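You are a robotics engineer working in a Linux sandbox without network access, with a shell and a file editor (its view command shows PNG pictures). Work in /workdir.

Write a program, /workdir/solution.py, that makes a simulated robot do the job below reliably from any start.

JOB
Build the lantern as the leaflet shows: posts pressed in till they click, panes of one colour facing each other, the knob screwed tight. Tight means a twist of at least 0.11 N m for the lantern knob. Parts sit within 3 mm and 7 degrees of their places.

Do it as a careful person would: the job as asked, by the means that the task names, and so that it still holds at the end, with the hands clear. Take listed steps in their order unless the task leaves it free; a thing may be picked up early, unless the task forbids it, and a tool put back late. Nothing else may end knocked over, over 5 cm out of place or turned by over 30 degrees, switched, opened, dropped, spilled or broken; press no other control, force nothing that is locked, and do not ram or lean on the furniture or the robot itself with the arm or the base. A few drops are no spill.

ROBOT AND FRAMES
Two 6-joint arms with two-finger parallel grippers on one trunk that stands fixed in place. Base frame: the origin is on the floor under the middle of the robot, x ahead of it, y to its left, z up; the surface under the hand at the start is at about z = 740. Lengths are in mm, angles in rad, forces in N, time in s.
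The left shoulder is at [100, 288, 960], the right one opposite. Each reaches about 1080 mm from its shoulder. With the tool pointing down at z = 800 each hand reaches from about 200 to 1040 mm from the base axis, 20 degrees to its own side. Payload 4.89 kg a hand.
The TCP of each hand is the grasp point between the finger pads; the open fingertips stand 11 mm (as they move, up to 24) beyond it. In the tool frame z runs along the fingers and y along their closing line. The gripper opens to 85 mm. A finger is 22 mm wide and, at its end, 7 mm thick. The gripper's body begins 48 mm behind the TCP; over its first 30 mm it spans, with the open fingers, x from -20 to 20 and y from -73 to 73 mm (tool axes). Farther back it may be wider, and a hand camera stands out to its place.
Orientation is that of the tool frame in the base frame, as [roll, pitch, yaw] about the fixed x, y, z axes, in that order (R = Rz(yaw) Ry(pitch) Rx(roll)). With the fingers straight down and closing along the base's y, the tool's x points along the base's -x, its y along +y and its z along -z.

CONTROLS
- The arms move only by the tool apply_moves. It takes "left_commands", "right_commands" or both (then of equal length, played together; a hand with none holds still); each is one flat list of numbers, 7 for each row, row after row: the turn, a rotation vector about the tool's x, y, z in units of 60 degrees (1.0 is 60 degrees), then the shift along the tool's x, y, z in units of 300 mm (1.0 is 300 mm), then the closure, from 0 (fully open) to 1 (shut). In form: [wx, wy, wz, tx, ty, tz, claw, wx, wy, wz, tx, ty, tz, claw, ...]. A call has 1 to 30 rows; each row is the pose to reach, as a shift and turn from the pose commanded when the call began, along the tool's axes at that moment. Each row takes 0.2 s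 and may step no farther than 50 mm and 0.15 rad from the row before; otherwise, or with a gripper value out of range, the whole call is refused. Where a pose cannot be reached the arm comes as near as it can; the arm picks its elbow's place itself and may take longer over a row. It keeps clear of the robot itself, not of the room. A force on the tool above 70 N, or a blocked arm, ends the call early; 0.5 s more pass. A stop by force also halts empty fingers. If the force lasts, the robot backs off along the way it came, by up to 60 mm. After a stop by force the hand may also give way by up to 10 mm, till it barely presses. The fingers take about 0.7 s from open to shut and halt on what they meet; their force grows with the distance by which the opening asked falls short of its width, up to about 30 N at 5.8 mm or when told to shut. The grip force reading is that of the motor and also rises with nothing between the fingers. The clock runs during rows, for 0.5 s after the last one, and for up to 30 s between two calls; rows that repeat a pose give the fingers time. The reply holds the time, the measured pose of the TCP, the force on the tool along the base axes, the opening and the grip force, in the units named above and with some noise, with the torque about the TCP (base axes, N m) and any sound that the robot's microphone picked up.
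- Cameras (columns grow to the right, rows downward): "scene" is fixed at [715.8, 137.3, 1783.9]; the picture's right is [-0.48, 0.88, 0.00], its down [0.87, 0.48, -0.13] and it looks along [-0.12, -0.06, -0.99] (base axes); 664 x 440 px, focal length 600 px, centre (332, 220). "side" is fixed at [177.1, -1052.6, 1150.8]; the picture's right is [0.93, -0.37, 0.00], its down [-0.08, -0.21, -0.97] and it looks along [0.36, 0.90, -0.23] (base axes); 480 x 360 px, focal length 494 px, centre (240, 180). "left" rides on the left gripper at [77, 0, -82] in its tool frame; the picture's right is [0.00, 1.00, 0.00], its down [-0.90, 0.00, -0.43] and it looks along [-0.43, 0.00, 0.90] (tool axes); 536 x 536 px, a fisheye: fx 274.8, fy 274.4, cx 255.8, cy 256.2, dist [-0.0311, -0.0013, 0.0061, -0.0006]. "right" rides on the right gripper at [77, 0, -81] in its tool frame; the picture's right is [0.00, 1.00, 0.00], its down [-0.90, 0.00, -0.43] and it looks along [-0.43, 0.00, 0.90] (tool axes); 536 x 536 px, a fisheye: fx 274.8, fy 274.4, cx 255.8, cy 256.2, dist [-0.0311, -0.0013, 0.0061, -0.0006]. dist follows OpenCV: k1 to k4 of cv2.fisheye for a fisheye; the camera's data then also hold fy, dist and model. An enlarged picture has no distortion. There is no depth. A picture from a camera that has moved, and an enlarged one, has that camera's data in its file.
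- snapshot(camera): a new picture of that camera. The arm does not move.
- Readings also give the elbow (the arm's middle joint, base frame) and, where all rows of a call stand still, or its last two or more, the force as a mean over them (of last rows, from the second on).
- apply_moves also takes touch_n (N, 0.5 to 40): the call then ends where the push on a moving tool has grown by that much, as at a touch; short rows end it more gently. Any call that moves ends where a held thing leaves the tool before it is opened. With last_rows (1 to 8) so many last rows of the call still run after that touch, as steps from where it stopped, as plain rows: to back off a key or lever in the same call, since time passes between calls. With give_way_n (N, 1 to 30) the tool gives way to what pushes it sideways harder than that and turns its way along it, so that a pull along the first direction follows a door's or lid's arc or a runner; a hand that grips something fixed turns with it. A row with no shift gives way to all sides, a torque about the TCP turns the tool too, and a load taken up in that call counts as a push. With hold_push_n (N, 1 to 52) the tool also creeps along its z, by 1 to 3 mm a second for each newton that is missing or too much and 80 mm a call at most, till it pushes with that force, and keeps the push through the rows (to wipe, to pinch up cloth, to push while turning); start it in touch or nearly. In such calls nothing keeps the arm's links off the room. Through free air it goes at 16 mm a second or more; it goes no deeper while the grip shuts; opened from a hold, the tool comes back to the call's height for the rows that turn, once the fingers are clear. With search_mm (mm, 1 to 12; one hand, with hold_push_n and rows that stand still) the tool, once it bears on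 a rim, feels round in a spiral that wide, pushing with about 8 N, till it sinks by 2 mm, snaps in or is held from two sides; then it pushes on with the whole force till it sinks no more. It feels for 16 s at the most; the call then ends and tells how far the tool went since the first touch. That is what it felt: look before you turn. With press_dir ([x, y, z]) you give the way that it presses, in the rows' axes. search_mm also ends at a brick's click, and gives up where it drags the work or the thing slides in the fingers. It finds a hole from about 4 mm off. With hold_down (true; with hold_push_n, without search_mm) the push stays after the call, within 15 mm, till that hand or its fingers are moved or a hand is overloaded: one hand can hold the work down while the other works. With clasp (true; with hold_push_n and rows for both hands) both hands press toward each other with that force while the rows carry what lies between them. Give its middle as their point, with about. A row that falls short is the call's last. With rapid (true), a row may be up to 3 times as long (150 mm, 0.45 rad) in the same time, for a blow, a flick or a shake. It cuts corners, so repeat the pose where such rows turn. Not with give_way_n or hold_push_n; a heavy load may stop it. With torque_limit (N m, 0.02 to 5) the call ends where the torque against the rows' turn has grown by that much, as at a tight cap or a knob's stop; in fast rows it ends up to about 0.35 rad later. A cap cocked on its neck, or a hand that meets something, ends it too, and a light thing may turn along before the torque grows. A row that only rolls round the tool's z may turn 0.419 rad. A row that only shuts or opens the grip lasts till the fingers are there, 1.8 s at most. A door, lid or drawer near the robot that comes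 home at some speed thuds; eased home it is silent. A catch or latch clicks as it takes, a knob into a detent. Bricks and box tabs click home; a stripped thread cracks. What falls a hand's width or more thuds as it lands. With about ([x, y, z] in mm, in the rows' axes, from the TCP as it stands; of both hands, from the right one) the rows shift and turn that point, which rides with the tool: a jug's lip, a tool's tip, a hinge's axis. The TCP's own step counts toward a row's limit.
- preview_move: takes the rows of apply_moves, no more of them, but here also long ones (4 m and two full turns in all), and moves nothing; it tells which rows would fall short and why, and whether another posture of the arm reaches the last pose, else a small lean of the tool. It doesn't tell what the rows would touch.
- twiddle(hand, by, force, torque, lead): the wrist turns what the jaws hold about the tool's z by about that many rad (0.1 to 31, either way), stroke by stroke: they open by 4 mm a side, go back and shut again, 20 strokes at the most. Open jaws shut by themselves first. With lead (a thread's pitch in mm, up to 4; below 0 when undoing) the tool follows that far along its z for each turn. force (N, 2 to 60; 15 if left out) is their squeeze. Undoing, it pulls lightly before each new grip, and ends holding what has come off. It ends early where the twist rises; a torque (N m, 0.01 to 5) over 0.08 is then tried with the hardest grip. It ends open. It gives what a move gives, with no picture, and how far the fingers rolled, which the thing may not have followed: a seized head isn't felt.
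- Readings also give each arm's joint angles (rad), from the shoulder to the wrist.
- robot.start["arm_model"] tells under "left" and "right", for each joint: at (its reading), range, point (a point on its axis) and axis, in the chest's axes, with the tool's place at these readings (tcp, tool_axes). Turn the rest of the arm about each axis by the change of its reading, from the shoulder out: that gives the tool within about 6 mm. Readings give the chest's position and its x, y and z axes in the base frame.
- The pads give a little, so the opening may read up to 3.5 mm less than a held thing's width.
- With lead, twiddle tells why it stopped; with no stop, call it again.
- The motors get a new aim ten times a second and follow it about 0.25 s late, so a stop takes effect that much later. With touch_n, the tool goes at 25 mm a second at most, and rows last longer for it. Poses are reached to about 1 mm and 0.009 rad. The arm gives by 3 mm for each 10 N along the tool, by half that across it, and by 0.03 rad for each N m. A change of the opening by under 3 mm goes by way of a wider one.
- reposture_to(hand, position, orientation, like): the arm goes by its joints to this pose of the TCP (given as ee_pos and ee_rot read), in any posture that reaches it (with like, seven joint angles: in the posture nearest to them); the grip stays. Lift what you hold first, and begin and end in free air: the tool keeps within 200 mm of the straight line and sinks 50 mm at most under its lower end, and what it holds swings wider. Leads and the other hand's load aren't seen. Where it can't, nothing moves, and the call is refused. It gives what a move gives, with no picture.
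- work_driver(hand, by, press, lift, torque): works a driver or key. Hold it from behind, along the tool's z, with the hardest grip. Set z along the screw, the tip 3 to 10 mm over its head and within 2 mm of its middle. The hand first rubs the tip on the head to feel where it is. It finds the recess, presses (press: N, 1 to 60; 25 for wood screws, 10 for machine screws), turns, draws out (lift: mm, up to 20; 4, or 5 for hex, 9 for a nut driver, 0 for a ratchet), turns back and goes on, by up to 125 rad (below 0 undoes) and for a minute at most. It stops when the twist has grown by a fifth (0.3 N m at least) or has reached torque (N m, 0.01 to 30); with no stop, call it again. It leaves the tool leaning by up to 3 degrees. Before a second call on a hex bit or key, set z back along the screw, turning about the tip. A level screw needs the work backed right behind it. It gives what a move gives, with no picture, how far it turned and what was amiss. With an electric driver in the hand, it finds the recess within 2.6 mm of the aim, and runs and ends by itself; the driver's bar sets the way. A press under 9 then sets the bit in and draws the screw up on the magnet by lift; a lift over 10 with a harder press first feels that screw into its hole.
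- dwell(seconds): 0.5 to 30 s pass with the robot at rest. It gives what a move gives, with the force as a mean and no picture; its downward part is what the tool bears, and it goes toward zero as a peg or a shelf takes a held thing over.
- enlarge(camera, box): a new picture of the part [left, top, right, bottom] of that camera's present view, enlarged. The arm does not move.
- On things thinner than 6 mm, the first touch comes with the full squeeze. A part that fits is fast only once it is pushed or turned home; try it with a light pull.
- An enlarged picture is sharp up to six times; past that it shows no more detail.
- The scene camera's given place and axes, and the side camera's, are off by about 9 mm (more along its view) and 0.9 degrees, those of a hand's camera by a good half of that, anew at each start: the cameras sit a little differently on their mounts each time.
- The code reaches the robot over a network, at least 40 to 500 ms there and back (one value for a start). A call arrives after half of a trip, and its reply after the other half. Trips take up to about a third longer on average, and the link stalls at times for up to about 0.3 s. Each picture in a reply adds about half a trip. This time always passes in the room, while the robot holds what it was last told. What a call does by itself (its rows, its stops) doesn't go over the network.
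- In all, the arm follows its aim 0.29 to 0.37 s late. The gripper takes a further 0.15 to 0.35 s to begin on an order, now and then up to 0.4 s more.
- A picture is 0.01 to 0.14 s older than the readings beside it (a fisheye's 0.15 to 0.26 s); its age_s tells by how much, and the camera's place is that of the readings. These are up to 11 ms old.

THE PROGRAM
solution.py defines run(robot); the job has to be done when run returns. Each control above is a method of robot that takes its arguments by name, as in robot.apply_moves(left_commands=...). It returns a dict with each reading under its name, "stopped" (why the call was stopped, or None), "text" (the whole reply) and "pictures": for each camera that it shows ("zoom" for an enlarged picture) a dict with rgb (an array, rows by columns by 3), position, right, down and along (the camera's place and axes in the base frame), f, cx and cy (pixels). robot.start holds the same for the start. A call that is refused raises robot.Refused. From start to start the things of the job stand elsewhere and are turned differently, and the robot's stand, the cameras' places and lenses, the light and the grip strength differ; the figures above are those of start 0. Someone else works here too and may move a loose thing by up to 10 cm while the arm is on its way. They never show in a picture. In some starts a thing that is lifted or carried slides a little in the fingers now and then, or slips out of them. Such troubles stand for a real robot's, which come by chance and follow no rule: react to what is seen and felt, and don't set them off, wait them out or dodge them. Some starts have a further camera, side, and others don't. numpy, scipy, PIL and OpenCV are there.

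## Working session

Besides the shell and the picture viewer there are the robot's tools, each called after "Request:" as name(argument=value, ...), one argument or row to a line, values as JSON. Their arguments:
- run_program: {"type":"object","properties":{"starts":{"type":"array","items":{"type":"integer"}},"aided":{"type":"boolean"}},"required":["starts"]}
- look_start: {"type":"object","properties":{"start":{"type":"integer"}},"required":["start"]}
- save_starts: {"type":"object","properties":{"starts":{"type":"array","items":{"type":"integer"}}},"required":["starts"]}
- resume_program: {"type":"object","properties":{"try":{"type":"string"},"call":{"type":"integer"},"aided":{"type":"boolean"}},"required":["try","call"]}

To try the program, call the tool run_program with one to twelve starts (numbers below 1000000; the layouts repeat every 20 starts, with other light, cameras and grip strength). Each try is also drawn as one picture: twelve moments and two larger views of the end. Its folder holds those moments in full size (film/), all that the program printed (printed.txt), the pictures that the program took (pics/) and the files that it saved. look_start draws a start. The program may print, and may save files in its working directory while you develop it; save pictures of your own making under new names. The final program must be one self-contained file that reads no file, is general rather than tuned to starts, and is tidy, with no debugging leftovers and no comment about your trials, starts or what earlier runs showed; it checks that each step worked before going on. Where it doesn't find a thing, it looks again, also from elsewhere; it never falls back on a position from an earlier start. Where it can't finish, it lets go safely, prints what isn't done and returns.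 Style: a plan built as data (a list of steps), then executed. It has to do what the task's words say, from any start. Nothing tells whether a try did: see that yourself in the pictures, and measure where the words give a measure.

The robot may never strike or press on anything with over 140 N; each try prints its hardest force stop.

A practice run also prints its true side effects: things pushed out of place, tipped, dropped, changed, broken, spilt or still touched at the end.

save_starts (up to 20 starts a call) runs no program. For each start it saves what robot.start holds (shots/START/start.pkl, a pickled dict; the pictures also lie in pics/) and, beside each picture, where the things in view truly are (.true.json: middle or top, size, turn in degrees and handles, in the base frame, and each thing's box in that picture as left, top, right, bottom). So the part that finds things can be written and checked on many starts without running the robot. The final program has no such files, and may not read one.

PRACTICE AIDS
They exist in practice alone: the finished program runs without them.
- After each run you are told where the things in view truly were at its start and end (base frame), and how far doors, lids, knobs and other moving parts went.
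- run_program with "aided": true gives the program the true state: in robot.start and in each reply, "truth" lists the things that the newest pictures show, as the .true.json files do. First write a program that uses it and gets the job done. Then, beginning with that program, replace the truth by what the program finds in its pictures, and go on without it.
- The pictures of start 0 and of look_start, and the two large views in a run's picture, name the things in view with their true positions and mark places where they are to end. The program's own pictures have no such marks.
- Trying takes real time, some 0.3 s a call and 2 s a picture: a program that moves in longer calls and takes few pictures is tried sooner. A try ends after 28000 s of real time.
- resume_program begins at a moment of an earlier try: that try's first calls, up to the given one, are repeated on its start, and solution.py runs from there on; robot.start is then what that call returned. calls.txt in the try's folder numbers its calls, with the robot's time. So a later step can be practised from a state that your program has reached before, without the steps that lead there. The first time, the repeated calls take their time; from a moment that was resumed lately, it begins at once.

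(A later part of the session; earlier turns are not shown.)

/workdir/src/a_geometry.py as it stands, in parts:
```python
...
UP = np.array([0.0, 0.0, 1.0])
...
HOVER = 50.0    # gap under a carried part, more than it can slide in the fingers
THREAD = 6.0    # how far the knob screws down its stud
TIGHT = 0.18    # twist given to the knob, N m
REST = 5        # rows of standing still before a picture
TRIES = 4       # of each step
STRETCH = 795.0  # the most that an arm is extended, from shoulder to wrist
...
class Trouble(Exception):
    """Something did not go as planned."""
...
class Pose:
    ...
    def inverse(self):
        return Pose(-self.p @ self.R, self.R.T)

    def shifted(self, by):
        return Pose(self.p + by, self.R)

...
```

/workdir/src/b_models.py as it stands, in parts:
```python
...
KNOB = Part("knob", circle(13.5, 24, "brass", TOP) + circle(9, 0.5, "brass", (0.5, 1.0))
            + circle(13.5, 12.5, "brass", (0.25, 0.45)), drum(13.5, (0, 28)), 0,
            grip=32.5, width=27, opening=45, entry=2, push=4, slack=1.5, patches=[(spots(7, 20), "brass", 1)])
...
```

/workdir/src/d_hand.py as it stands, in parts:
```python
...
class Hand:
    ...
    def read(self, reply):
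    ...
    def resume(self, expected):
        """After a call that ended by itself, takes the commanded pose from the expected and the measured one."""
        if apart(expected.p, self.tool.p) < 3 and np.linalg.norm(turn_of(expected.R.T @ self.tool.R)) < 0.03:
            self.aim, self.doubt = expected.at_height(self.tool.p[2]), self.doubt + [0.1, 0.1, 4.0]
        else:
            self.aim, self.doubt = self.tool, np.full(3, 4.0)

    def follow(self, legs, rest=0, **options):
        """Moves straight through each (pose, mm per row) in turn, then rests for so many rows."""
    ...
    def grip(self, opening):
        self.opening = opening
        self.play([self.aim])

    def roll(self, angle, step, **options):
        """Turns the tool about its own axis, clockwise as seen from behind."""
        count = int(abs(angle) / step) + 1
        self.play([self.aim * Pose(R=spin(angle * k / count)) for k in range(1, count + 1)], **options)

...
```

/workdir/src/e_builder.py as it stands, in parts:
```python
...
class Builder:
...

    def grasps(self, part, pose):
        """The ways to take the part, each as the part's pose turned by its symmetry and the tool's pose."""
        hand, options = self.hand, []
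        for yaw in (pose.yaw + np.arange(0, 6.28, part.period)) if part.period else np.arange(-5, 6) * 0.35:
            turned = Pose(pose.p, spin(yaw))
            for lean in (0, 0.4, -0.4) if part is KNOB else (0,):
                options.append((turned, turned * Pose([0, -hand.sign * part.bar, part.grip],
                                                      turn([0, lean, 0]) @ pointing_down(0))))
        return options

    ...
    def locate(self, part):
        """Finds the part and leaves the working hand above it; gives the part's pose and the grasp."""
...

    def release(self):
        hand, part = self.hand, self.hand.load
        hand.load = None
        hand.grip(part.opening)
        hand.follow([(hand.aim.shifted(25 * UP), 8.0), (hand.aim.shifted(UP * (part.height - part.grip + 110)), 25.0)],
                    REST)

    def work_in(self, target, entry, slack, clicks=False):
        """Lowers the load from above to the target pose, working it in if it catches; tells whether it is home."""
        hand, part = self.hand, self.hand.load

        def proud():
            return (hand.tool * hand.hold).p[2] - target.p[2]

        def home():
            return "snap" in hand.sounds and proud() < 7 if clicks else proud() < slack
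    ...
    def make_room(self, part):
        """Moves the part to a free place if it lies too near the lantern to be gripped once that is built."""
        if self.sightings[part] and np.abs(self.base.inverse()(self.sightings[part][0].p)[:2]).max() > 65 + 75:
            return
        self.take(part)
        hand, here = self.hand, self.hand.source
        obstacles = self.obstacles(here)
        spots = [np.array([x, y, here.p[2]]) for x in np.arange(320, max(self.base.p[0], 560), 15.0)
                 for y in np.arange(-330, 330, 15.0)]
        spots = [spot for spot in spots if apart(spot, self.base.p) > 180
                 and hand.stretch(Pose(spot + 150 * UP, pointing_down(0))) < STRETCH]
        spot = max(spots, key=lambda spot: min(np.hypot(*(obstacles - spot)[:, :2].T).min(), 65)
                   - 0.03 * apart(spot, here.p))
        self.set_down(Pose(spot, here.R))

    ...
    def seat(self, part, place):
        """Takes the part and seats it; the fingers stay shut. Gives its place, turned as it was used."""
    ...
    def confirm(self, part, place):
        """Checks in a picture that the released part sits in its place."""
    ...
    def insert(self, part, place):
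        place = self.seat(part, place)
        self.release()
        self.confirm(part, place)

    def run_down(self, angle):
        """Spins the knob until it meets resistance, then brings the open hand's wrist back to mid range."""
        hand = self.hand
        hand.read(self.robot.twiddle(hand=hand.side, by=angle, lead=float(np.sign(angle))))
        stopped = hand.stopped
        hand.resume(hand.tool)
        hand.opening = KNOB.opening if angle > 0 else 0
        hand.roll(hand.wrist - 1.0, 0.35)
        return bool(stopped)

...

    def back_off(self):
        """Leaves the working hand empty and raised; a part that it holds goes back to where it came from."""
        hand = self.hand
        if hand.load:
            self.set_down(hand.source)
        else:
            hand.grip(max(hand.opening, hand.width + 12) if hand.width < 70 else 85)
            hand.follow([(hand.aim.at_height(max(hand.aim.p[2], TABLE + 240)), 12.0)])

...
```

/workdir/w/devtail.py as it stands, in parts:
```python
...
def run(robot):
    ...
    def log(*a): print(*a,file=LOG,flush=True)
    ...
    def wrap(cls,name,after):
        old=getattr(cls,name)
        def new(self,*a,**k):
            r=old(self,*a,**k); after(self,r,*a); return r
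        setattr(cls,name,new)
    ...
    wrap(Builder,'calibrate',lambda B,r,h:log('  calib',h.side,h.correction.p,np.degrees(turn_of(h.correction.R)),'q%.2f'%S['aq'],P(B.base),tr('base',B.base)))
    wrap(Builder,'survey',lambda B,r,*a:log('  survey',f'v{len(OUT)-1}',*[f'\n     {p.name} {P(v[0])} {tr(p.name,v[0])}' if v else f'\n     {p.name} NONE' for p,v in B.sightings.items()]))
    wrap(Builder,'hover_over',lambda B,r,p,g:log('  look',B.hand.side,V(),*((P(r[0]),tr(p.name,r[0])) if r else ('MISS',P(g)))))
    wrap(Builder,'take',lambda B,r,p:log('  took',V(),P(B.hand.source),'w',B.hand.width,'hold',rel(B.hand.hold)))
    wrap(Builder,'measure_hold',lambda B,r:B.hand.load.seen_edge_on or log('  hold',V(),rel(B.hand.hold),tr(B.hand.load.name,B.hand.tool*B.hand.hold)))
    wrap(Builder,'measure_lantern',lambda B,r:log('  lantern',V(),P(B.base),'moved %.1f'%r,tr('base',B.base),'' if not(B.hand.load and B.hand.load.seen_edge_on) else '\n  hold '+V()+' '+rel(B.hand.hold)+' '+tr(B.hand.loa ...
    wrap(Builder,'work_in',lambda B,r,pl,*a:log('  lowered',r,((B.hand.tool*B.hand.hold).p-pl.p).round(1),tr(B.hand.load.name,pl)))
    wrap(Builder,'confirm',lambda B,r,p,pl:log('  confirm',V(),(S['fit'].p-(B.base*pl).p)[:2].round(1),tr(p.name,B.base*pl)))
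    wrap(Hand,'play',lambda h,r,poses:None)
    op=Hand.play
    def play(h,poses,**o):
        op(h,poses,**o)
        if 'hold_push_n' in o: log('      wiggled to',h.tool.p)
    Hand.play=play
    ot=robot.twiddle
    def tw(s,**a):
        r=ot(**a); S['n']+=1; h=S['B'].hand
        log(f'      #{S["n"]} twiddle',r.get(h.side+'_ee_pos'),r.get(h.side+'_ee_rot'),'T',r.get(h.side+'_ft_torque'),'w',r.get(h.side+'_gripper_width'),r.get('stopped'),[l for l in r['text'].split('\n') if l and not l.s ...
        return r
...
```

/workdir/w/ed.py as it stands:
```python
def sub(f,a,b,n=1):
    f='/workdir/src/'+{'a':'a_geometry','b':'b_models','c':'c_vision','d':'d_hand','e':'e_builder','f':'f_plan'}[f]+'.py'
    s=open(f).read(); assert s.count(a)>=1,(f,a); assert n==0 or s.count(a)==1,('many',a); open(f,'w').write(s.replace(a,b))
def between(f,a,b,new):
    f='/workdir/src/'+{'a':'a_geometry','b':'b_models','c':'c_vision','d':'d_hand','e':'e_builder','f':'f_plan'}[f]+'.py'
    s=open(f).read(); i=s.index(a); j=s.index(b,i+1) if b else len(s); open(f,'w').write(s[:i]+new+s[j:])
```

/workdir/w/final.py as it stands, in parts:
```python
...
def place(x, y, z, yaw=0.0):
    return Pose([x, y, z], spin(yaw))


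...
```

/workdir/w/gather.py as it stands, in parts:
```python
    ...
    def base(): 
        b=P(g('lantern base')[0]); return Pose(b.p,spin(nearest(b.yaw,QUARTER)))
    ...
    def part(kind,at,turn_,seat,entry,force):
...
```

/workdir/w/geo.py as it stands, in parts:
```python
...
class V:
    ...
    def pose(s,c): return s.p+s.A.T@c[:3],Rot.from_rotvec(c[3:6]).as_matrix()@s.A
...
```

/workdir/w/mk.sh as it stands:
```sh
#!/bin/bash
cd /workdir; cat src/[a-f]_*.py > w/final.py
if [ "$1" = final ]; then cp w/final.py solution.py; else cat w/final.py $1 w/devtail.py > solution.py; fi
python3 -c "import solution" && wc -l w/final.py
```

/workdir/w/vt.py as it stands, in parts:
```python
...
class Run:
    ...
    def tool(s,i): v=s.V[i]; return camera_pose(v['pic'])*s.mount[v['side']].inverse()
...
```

```bash
cd /workdir; cat runs/018_start41/log.txt | cut -c1-250; cat runs/017_start41/log.txt | cut -c1-200 | tail -22; cat runs/017_start41/solution.py
```

```text
[0.3, 0.354, 0.0, 1.639, 1.99, 1.56, -2.712]
shut yaw 3.13 j7 0.288 Tz 0.0 0.000 [596.6, 111.9, 955.1] Fz 0.6 w 26.8 None [] [('base', 77.0), ('frame', 77.0), ('hood', -104.0), ('knob', 160.0)]
run yaw 2.129 j7 -0.712 Tz -0.06 -0.010 [596.9, 112.4, 955.1] Fz -0.3 w 26.8 None [] [('base', 77.0), ('frame', 76.0), ('hood', -104.0), ('knob', 103.0)]
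run yaw 1.133 j7 -1.705 Tz 0.05 0.003 [597.4, 111.4, 955.1] Fz -0.1 w 26.8 None [] [('base', 77.0), ('frame', 76.0), ('hood', -104.0), ('knob', 46.0)]
run yaw 0.129 j7 -2.712 Tz 0.0 0.005 [597.7, 111.6, 955.7] Fz -0.3 w 26.8 None [] [('base', 77.0), ('frame', 77.0), ('hood', -104.0), ('knob', -11.0)]
run yaw -0.084 j7 -2.922 Tz -0.04 0.005 [597.1, 110.7, 955.4] Fz -0.3 w 26.8 stopped in row 7 (left hand):  [] [('base', 77.0), ('frame', 77.0), ('hood', -104.0), ('knob', -23.0)]
step yaw -0.112 j7 -2.95 Tz 0.07 0.053 [597.2, 110.5, 955.3] Fz 0.2 w 26.8 None [] 
step yaw -0.141 j7 -2.981 Tz 0.12 0.067 [597.6, 111.0, 955.3] Fz 0.9 w 26.8 None [] 
step yaw -0.168 j7 -3.005 Tz 0.1 0.087 [597.4, 110.7, 955.6] Fz 1.0 w 26.8 None [] [('base', 77.0), ('frame', 76.0), ('hood', -105.0), ('knob', -28.0)]
step yaw -0.197 j7 -3.035 Tz 0.09 0.100 [597.6, 110.8, 955.4] Fz -0.1 w 26.8 None [] 
step yaw -0.22 j7 -3.054 Tz 0.1 0.110 [597.4, 110.3, 955.4] Fz 0.0 w 26.8 None [] 
step yaw -0.225 j7 -3.056 Tz 0.08 0.125 [596.7, 108.5, 955.7] Fz 1.3 w 26.8 None [] [('base', 76.0), ('frame', 75.0), ('hood', -105.0), ('knob', -31.0)]
step yaw -0.232 j7 -3.058 Tz 0.05 0.092 [596.4, 107.2, 956.2] Fz 0.0 w 26.8 None [] 
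step yaw -0.243 j7 -3.058 Tz 0.05 0.057 [595.4, 103.5, 957.0] Fz 1.9 w 26.8 None [] 
step yaw -0.253 j7 -3.061 Tz -0.02 -0.040 [594.6, 99.8, 957.4] Fz 4.3 w 26.8 None [] [('base', 74.0), ('frame', 74.0), ('hood', -106.0), ('knob', -33.0)]
step yaw -0.255 j7 -3.058 Tz -0.05 -0.015 [594.0, 98.6, 957.5] Fz 4.4 w 26.8 None [] 
push yaw -0.255 j7 -3.06 Tz -0.03 -0.007 [595.2, 98.7, 956.1] Fz 13.4 w 26.8 None [] 
pstep yaw -0.258 j7 -3.058 Tz 0.09 0.075 [594.4, 97.4, 956.2] Fz 14.0 w 26.8 None [] 
pstep yaw -0.26 j7 -3.056 Tz 0.11 0.065 [594.0, 96.2, 956.3] Fz 16.4 w 26.8 None [] 
pstep yaw -0.263 j7 -3.058 Tz 0.12 0.095 [593.6, 95.1, 956.4] Fz 16.6 w 26.8 None [] [('base', 74.0), ('frame', 74.0), ('hood', -106.0), ('knob', -32.0)]
pstep yaw -0.265 j7 -3.056 Tz 0.05 0.062 [593.1, 93.6, 956.6] Fz 16.3 w 26.8 None [] 
pstep yaw -0.267 j7 -3.054 Tz 0.06 0.045 [592.4, 92.2, 956.8] Fz 16.6 w 26.8 None [] 
pstep yaw -0.272 j7 -3.056 Tz 0.1 0.068 [592.1, 90.7, 957.0] Fz 16.6 w 26.8 None [] [('base', 74.0), ('frame', 74.0), ('hood', -106.0), ('knob', -32.0)]
back yaw -0.269 j7 -3.054 Tz -0.11 -0.100 [591.9, 90.3, 957.0] Fz 15.4 w 26.8 None [] 
back yaw -0.251 j7 -3.037 Tz -0.13 -0.068 [591.6, 90.4, 956.9] Fz 14.0 w 26.8 None [] 
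back yaw -0.23 j7 -3.019 Tz -0.12 -0.078 [591.4, 90.8, 956.6] Fz 14.4 w 26.8 None [] 
back yaw -0.211 j7 -2.998 Tz -0.11 -0.083 [591.2, 90.6, 956.5] Fz 13.8 w 26.8 None [] [('base', 75.0), ('frame', 75.0), ('hood', -105.0), ('knob', -29.0)]
back yaw -0.189 j7 -2.976 Tz -0.15 -0.080 [591.1, 90.4, 956.4] Fz 14.0 w 26.8 None [] 
back yaw -0.169 j7 -2.955 Tz -0.16 -0.085 [590.9, 90.4, 956.3] Fz 17.5 w 26.8 None [] 
back yaw -0.148 j7 -2.936 Tz -0.1 -0.083 [590.9, 90.7, 955.9] Fz 13.9 w 26.8 None [] 
back yaw -0.126 j7 -2.913 Tz -0.07 -0.090 [590.8, 90.5, 955.8] Fz 14.2 w 26.8 None [] [('base', 75.0), ('frame', 75.0), ('hood', -105.0), ('knob', -24.0)]
step yaw -0.274 Tz 0.0 [-0.02, -0.02, -0.06, -0.01] Fz 5.8 w 26.8 None [] 
step yaw -0.28 Tz -0.02 [0.01, -0.06, -0.03, -0.01] Fz 8.3 w 26.8 None [] 
step yaw -0.287 Tz 0.0 [0.01, 0.0, -0.02, -0.03] Fz 8.7 w 26.8 None [] [('base', 76.0), ('frame', 76.0), ('hood', -104.0), ('knob', 135.0)]
step yaw -0.295 Tz 0.01 [0.02, 0.0, 0.0, 0.0] Fz 9.4 w 26.8 None [] 
step yaw -0.302 Tz 0.04 [0.04, 0.03, -0.01, 0.0] Fz 10.8 w 26.8 None [] 
step yaw -0.312 Tz 0.0 [-0.03, -0.04, -0.02, -0.06] Fz 10.3 w 26.8 None [] [('base', 72.0), ('frame', 72.0), ('hood', -108.0), ('knob', 134.0)]
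step yaw -0.323 Tz -0.05 [-0.02, -0.03, -0.04, -0.04] Fz 9.8 w 26.8 None [] 
push yaw -0.321 Tz -0.04 [-0.05, -0.03, -0.03, -0.04] Fz 14.9 w 26.8 None [] 
pstep yaw -0.321 Tz -0.07 [-0.03, -0.02, -0.04, 0.02] Fz 16.8 w 26.8 None [] 
pstep yaw -0.321 Tz 0.01 [-0.01, 0.02, 0.02, 0.03] Fz 15.3 w 26.8 None [] 
pstep yaw -0.328 Tz 0.02 [-0.01, 0.0, -0.04, 0.01] Fz 14.6 w 26.8 None [] [('base', 70.0), ('frame', 70.0), ('hood', -110.0), ('knob', 132.0)]
pstep yaw -0.328 Tz 0.01 [0.03, -0.02, 0.01, 0.0] Fz 16.4 w 26.8 None [] 
pstep yaw -0.328 Tz 0.05 [0.01, 0.05, 0.02, 0.01] Fz 15.3 w 26.8 None [] 
pstep yaw -0.335 Tz 0.01 [0.01, -0.01, 0.03, 0.01] Fz 16.6 w 26.8 None [] [('base', 69.0), ('frame', 69.0), ('hood', -111.0), ('knob', 131.0)]
back yaw -0.328 Tz -0.04 [-0.05, -0.01, -0.04, -0.03] Fz 16.0 w 26.8 None [] 
back yaw -0.307 Tz -0.02 [0.01, 0.01, 0.0, -0.03] Fz 14.2 w 26.8 None [] 
back yaw -0.29 Tz -0.01 [-0.01, 0.0, 0.02, 0.0] Fz 15.7 w 26.8 None [] 
back yaw -0.271 Tz -0.01 [-0.01, 0.03, 0.01, -0.04] Fz 16.3 w 26.8 None [] [('base', 70.0), ('frame', 70.0), ('hood', -110.0), ('knob', 135.0)]
back yaw -0.251 Tz 0.02 [-0.01, 0.0, 0.01, -0.06] Fz 16.3 w 26.8 None [] 
back yaw -0.232 Tz 0.01 [-0.02, -0.04, 0.02, -0.02] Fz 14.5 w 26.8 None [] 
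back yaw -0.209 Tz -0.05 [-0.02, -0.02, -0.01, -0.02] Fz 16.9 w 26.5 None [] 
back yaw -0.19 Tz 0.01 [0.01, -0.01, 0.02, -0.03] Fz 14.0 w 26.5 None [] [('base', 70.0), ('frame', 70.0), ('hood', -110.0), ('knob', 139.0)]
import numpy as np
def run(robot):
    H='left' if robot.start['left_ee_pos'][2]<1000 else 'right'
    L=open('log.txt','w')
    def mv(angles,claw=1,**o):
        rows=[]
        for a in angles: rows+=[0,0,a/(np.pi/3),0,0,0,claw]
        return robot.apply_moves(**{H+'_commands':rows},**o)
    def show(tag,r,snap=False):
        T=[robot.dwell(seconds=0.5)[H+'_ft_torque'][2] for _ in range(4)]
        x=''
        if snap:
            t=robot.snapshot(camera=H)['truth']; x=[(u['name'][8:],u['yaw']) for u in t if u['name'] in('lantern base','lantern knob','lantern hood','lantern frame')]
        print(tag,'yaw',r[H+'_ee_rot'][2],'Tz',r[H+'_ft_torque'][2],T,'Fz',r[H+'_wrist_force'][2],'w',r[H+'_gripper_width'],str(r['stopped'])[:30],[l for l in r['text'].split('\n') if 'heard' in l],x,file=L,flush=True)
    show('shut',mv([0]),True)
    for k in range(5):
        r=mv(np.arange(1,26)*0.04,torque_limit=0.07); show('run',r,True)
        if r['stopped']: break
    for k in range(10): show('step',mv([.01,.02,.03,.03,.03]),k%3==2)
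    show('push',mv([0]*5,hold_push_n=15))
    for k in range(6):
        r=mv([.01,.02,.02,.02],hold_push_n=15); show('pstep',r,k%3==2)
        if abs(r[H+'_ft_torque'][2])>0.3: break
    for k in range(8): show('back',mv([-.01,-.02,-.02,-.02],hold_push_n=15),k%4==3)
```

```bash
cd /workdir; cat > /tmp/e.py <<'EOF'
import sys; sys.path.insert(0,'w')
from ed import *
sub('a','''THREAD = 6.0    # how far the knob screws down its stud
TIGHT = 0.18    # twist given to the knob, N m
''','''THREAD = 6.0    # how far the knob screws down its stud
PITCH = 1.0     # of that thread
TIGHT = 0.11    # the least twist that the knob needs, N m
''')
sub('e','''            for lean in (0, 0.4, -0.4) if part is KNOB else (0,):''','''            for lean in (0, 0.4, -0.4) if part is KNOB and self.beside_lantern(pose) else (0,):''')
sub('e','''    def grasps(self, part, pose):''','''    def beside_lantern(self, pose):
        return np.abs(self.base.inverse()(pose.p)[:2]).max() < 65 + 75

    def grasps(self, part, pose):''')
sub('e','''        if self.sightings[part] and np.abs(self.base.inverse()(self.sightings[part][0].p)[:2]).max() > 65 + 75:
            return
''','''        if not self.beside_lantern(self.locate(part)[0]):
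            return
''')
between('e','    def run_down(self, angle):','    def back_off(self):','''    def run_down(self):
        """Spins the knob some turns and brings the open hand back to mid range; tells whether it met resistance."""
        hand = self.hand
        hand.read(self.robot.twiddle(hand=hand.side, by=31, lead=PITCH, torque=0.08))
        stopped = bool(hand.stopped)
        hand.resume(hand.tool)
        hand.opening = KNOB.opening
        hand.roll(hand.wrist - 1.0, 0.35)
        return stopped

    def tighten(self):
        """Turns the knob in small steps, pressing the lantern onto the table; tells whether it is then tight."""
        hand = self.hand
        hand.grip(0)
        if hand.width < KNOB.width - 4:
            raise Trouble("the knob is not between the fingers")
        hand.play([hand.aim.shifted(-2.9 * UP)] * 2)
        step = 0.04
        for _ in range(8):
            hand.roll(step, 0.03)
            twist = hand.twist()
            if twist > TIGHT + 0.05:
                break
            step = min((TIGHT + 0.07 - twist) / 0.6, 0.15)
        hand.play([hand.aim.shifted(2.9 * UP)] * 2)
        hand.grip(KNOB.opening)
        return twist > TIGHT + 0.02

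    def screw_on(self, part, place):
        """Sets the knob on the stud and turns it until the wrist feels that it is tight."""
        self.make_room(part)
        self.seat(part, place.shifted(THREAD * UP))
        self.hand.load = None
        if not any(self.run_down() and self.tighten() for _ in range(6)):
            raise Trouble("the knob does not get tight")
        self.rise(part)
        self.confirm(part, place)

''')
between('e','    def release(self):','    def work_in(','''    def rise(self, part):
        """Takes the open hand up from the part, to where its camera sees it."""
        hand = self.hand
        hand.follow([(hand.aim.shifted(25 * UP), 8.0), (hand.aim.shifted(UP * (part.height - part.grip + 110)), 25.0)],
                    REST)

    def release(self):
        part, self.hand.load = self.hand.load, None
        self.hand.grip(part.opening)
        self.rise(part)

''')
EOF
python3 /tmp/e.py
python3 - <<'EOF'
s=open('/workdir/w/devtail.py').read()
s=s.replace("    wrap(Hand,'play',lambda h,r,poses:None)\n","""    def ontwist(h,r):
        x=robot.dwell(seconds=0.5); S['n']+=1
        log('      twist %.3f'%r,'wrist %.2f'%h.wrist,h.tool.p,'F',x[h.side+'_wrist_force'],'w',h.width,h.sounds)
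    wrap(Hand,'twist',ontwist)
""")
s=s.replace("r.get('stopped'),[l for l in r['text']","r.get('fingers rolled'),[l for l in r['text']")
open('/workdir/w/devtail.py','w').write(s)
EOF
w/mk.sh; grep -n "hand.load" src/e_builder.py | head -40
```

```text
1154 w/final.py
81:        level = tallest + (hand.load.grip + HOVER if hand.load else 55)
82:        speed = 30.0 if hand.load else 45.0
190:        if hand.load and with_load:
191:            view = view.without([surroundings(hand.load, hand.tool * hand.hold, 2),
192:                                 surroundings(hand.load, (hand.tool * hand.hold).shifted(-12 * UP), 2)])
302:        hand.load, hand.hold, hand.source = part, hold, pose
306:        hand, part = self.hand, self.hand.load
331:        part, self.hand.load = self.hand.load, None
337:        hand, part = self.hand, self.hand.load
369:        hand, part = self.hand, self.hand.load
478:        self.hand.load = None
487:        if hand.load:
```

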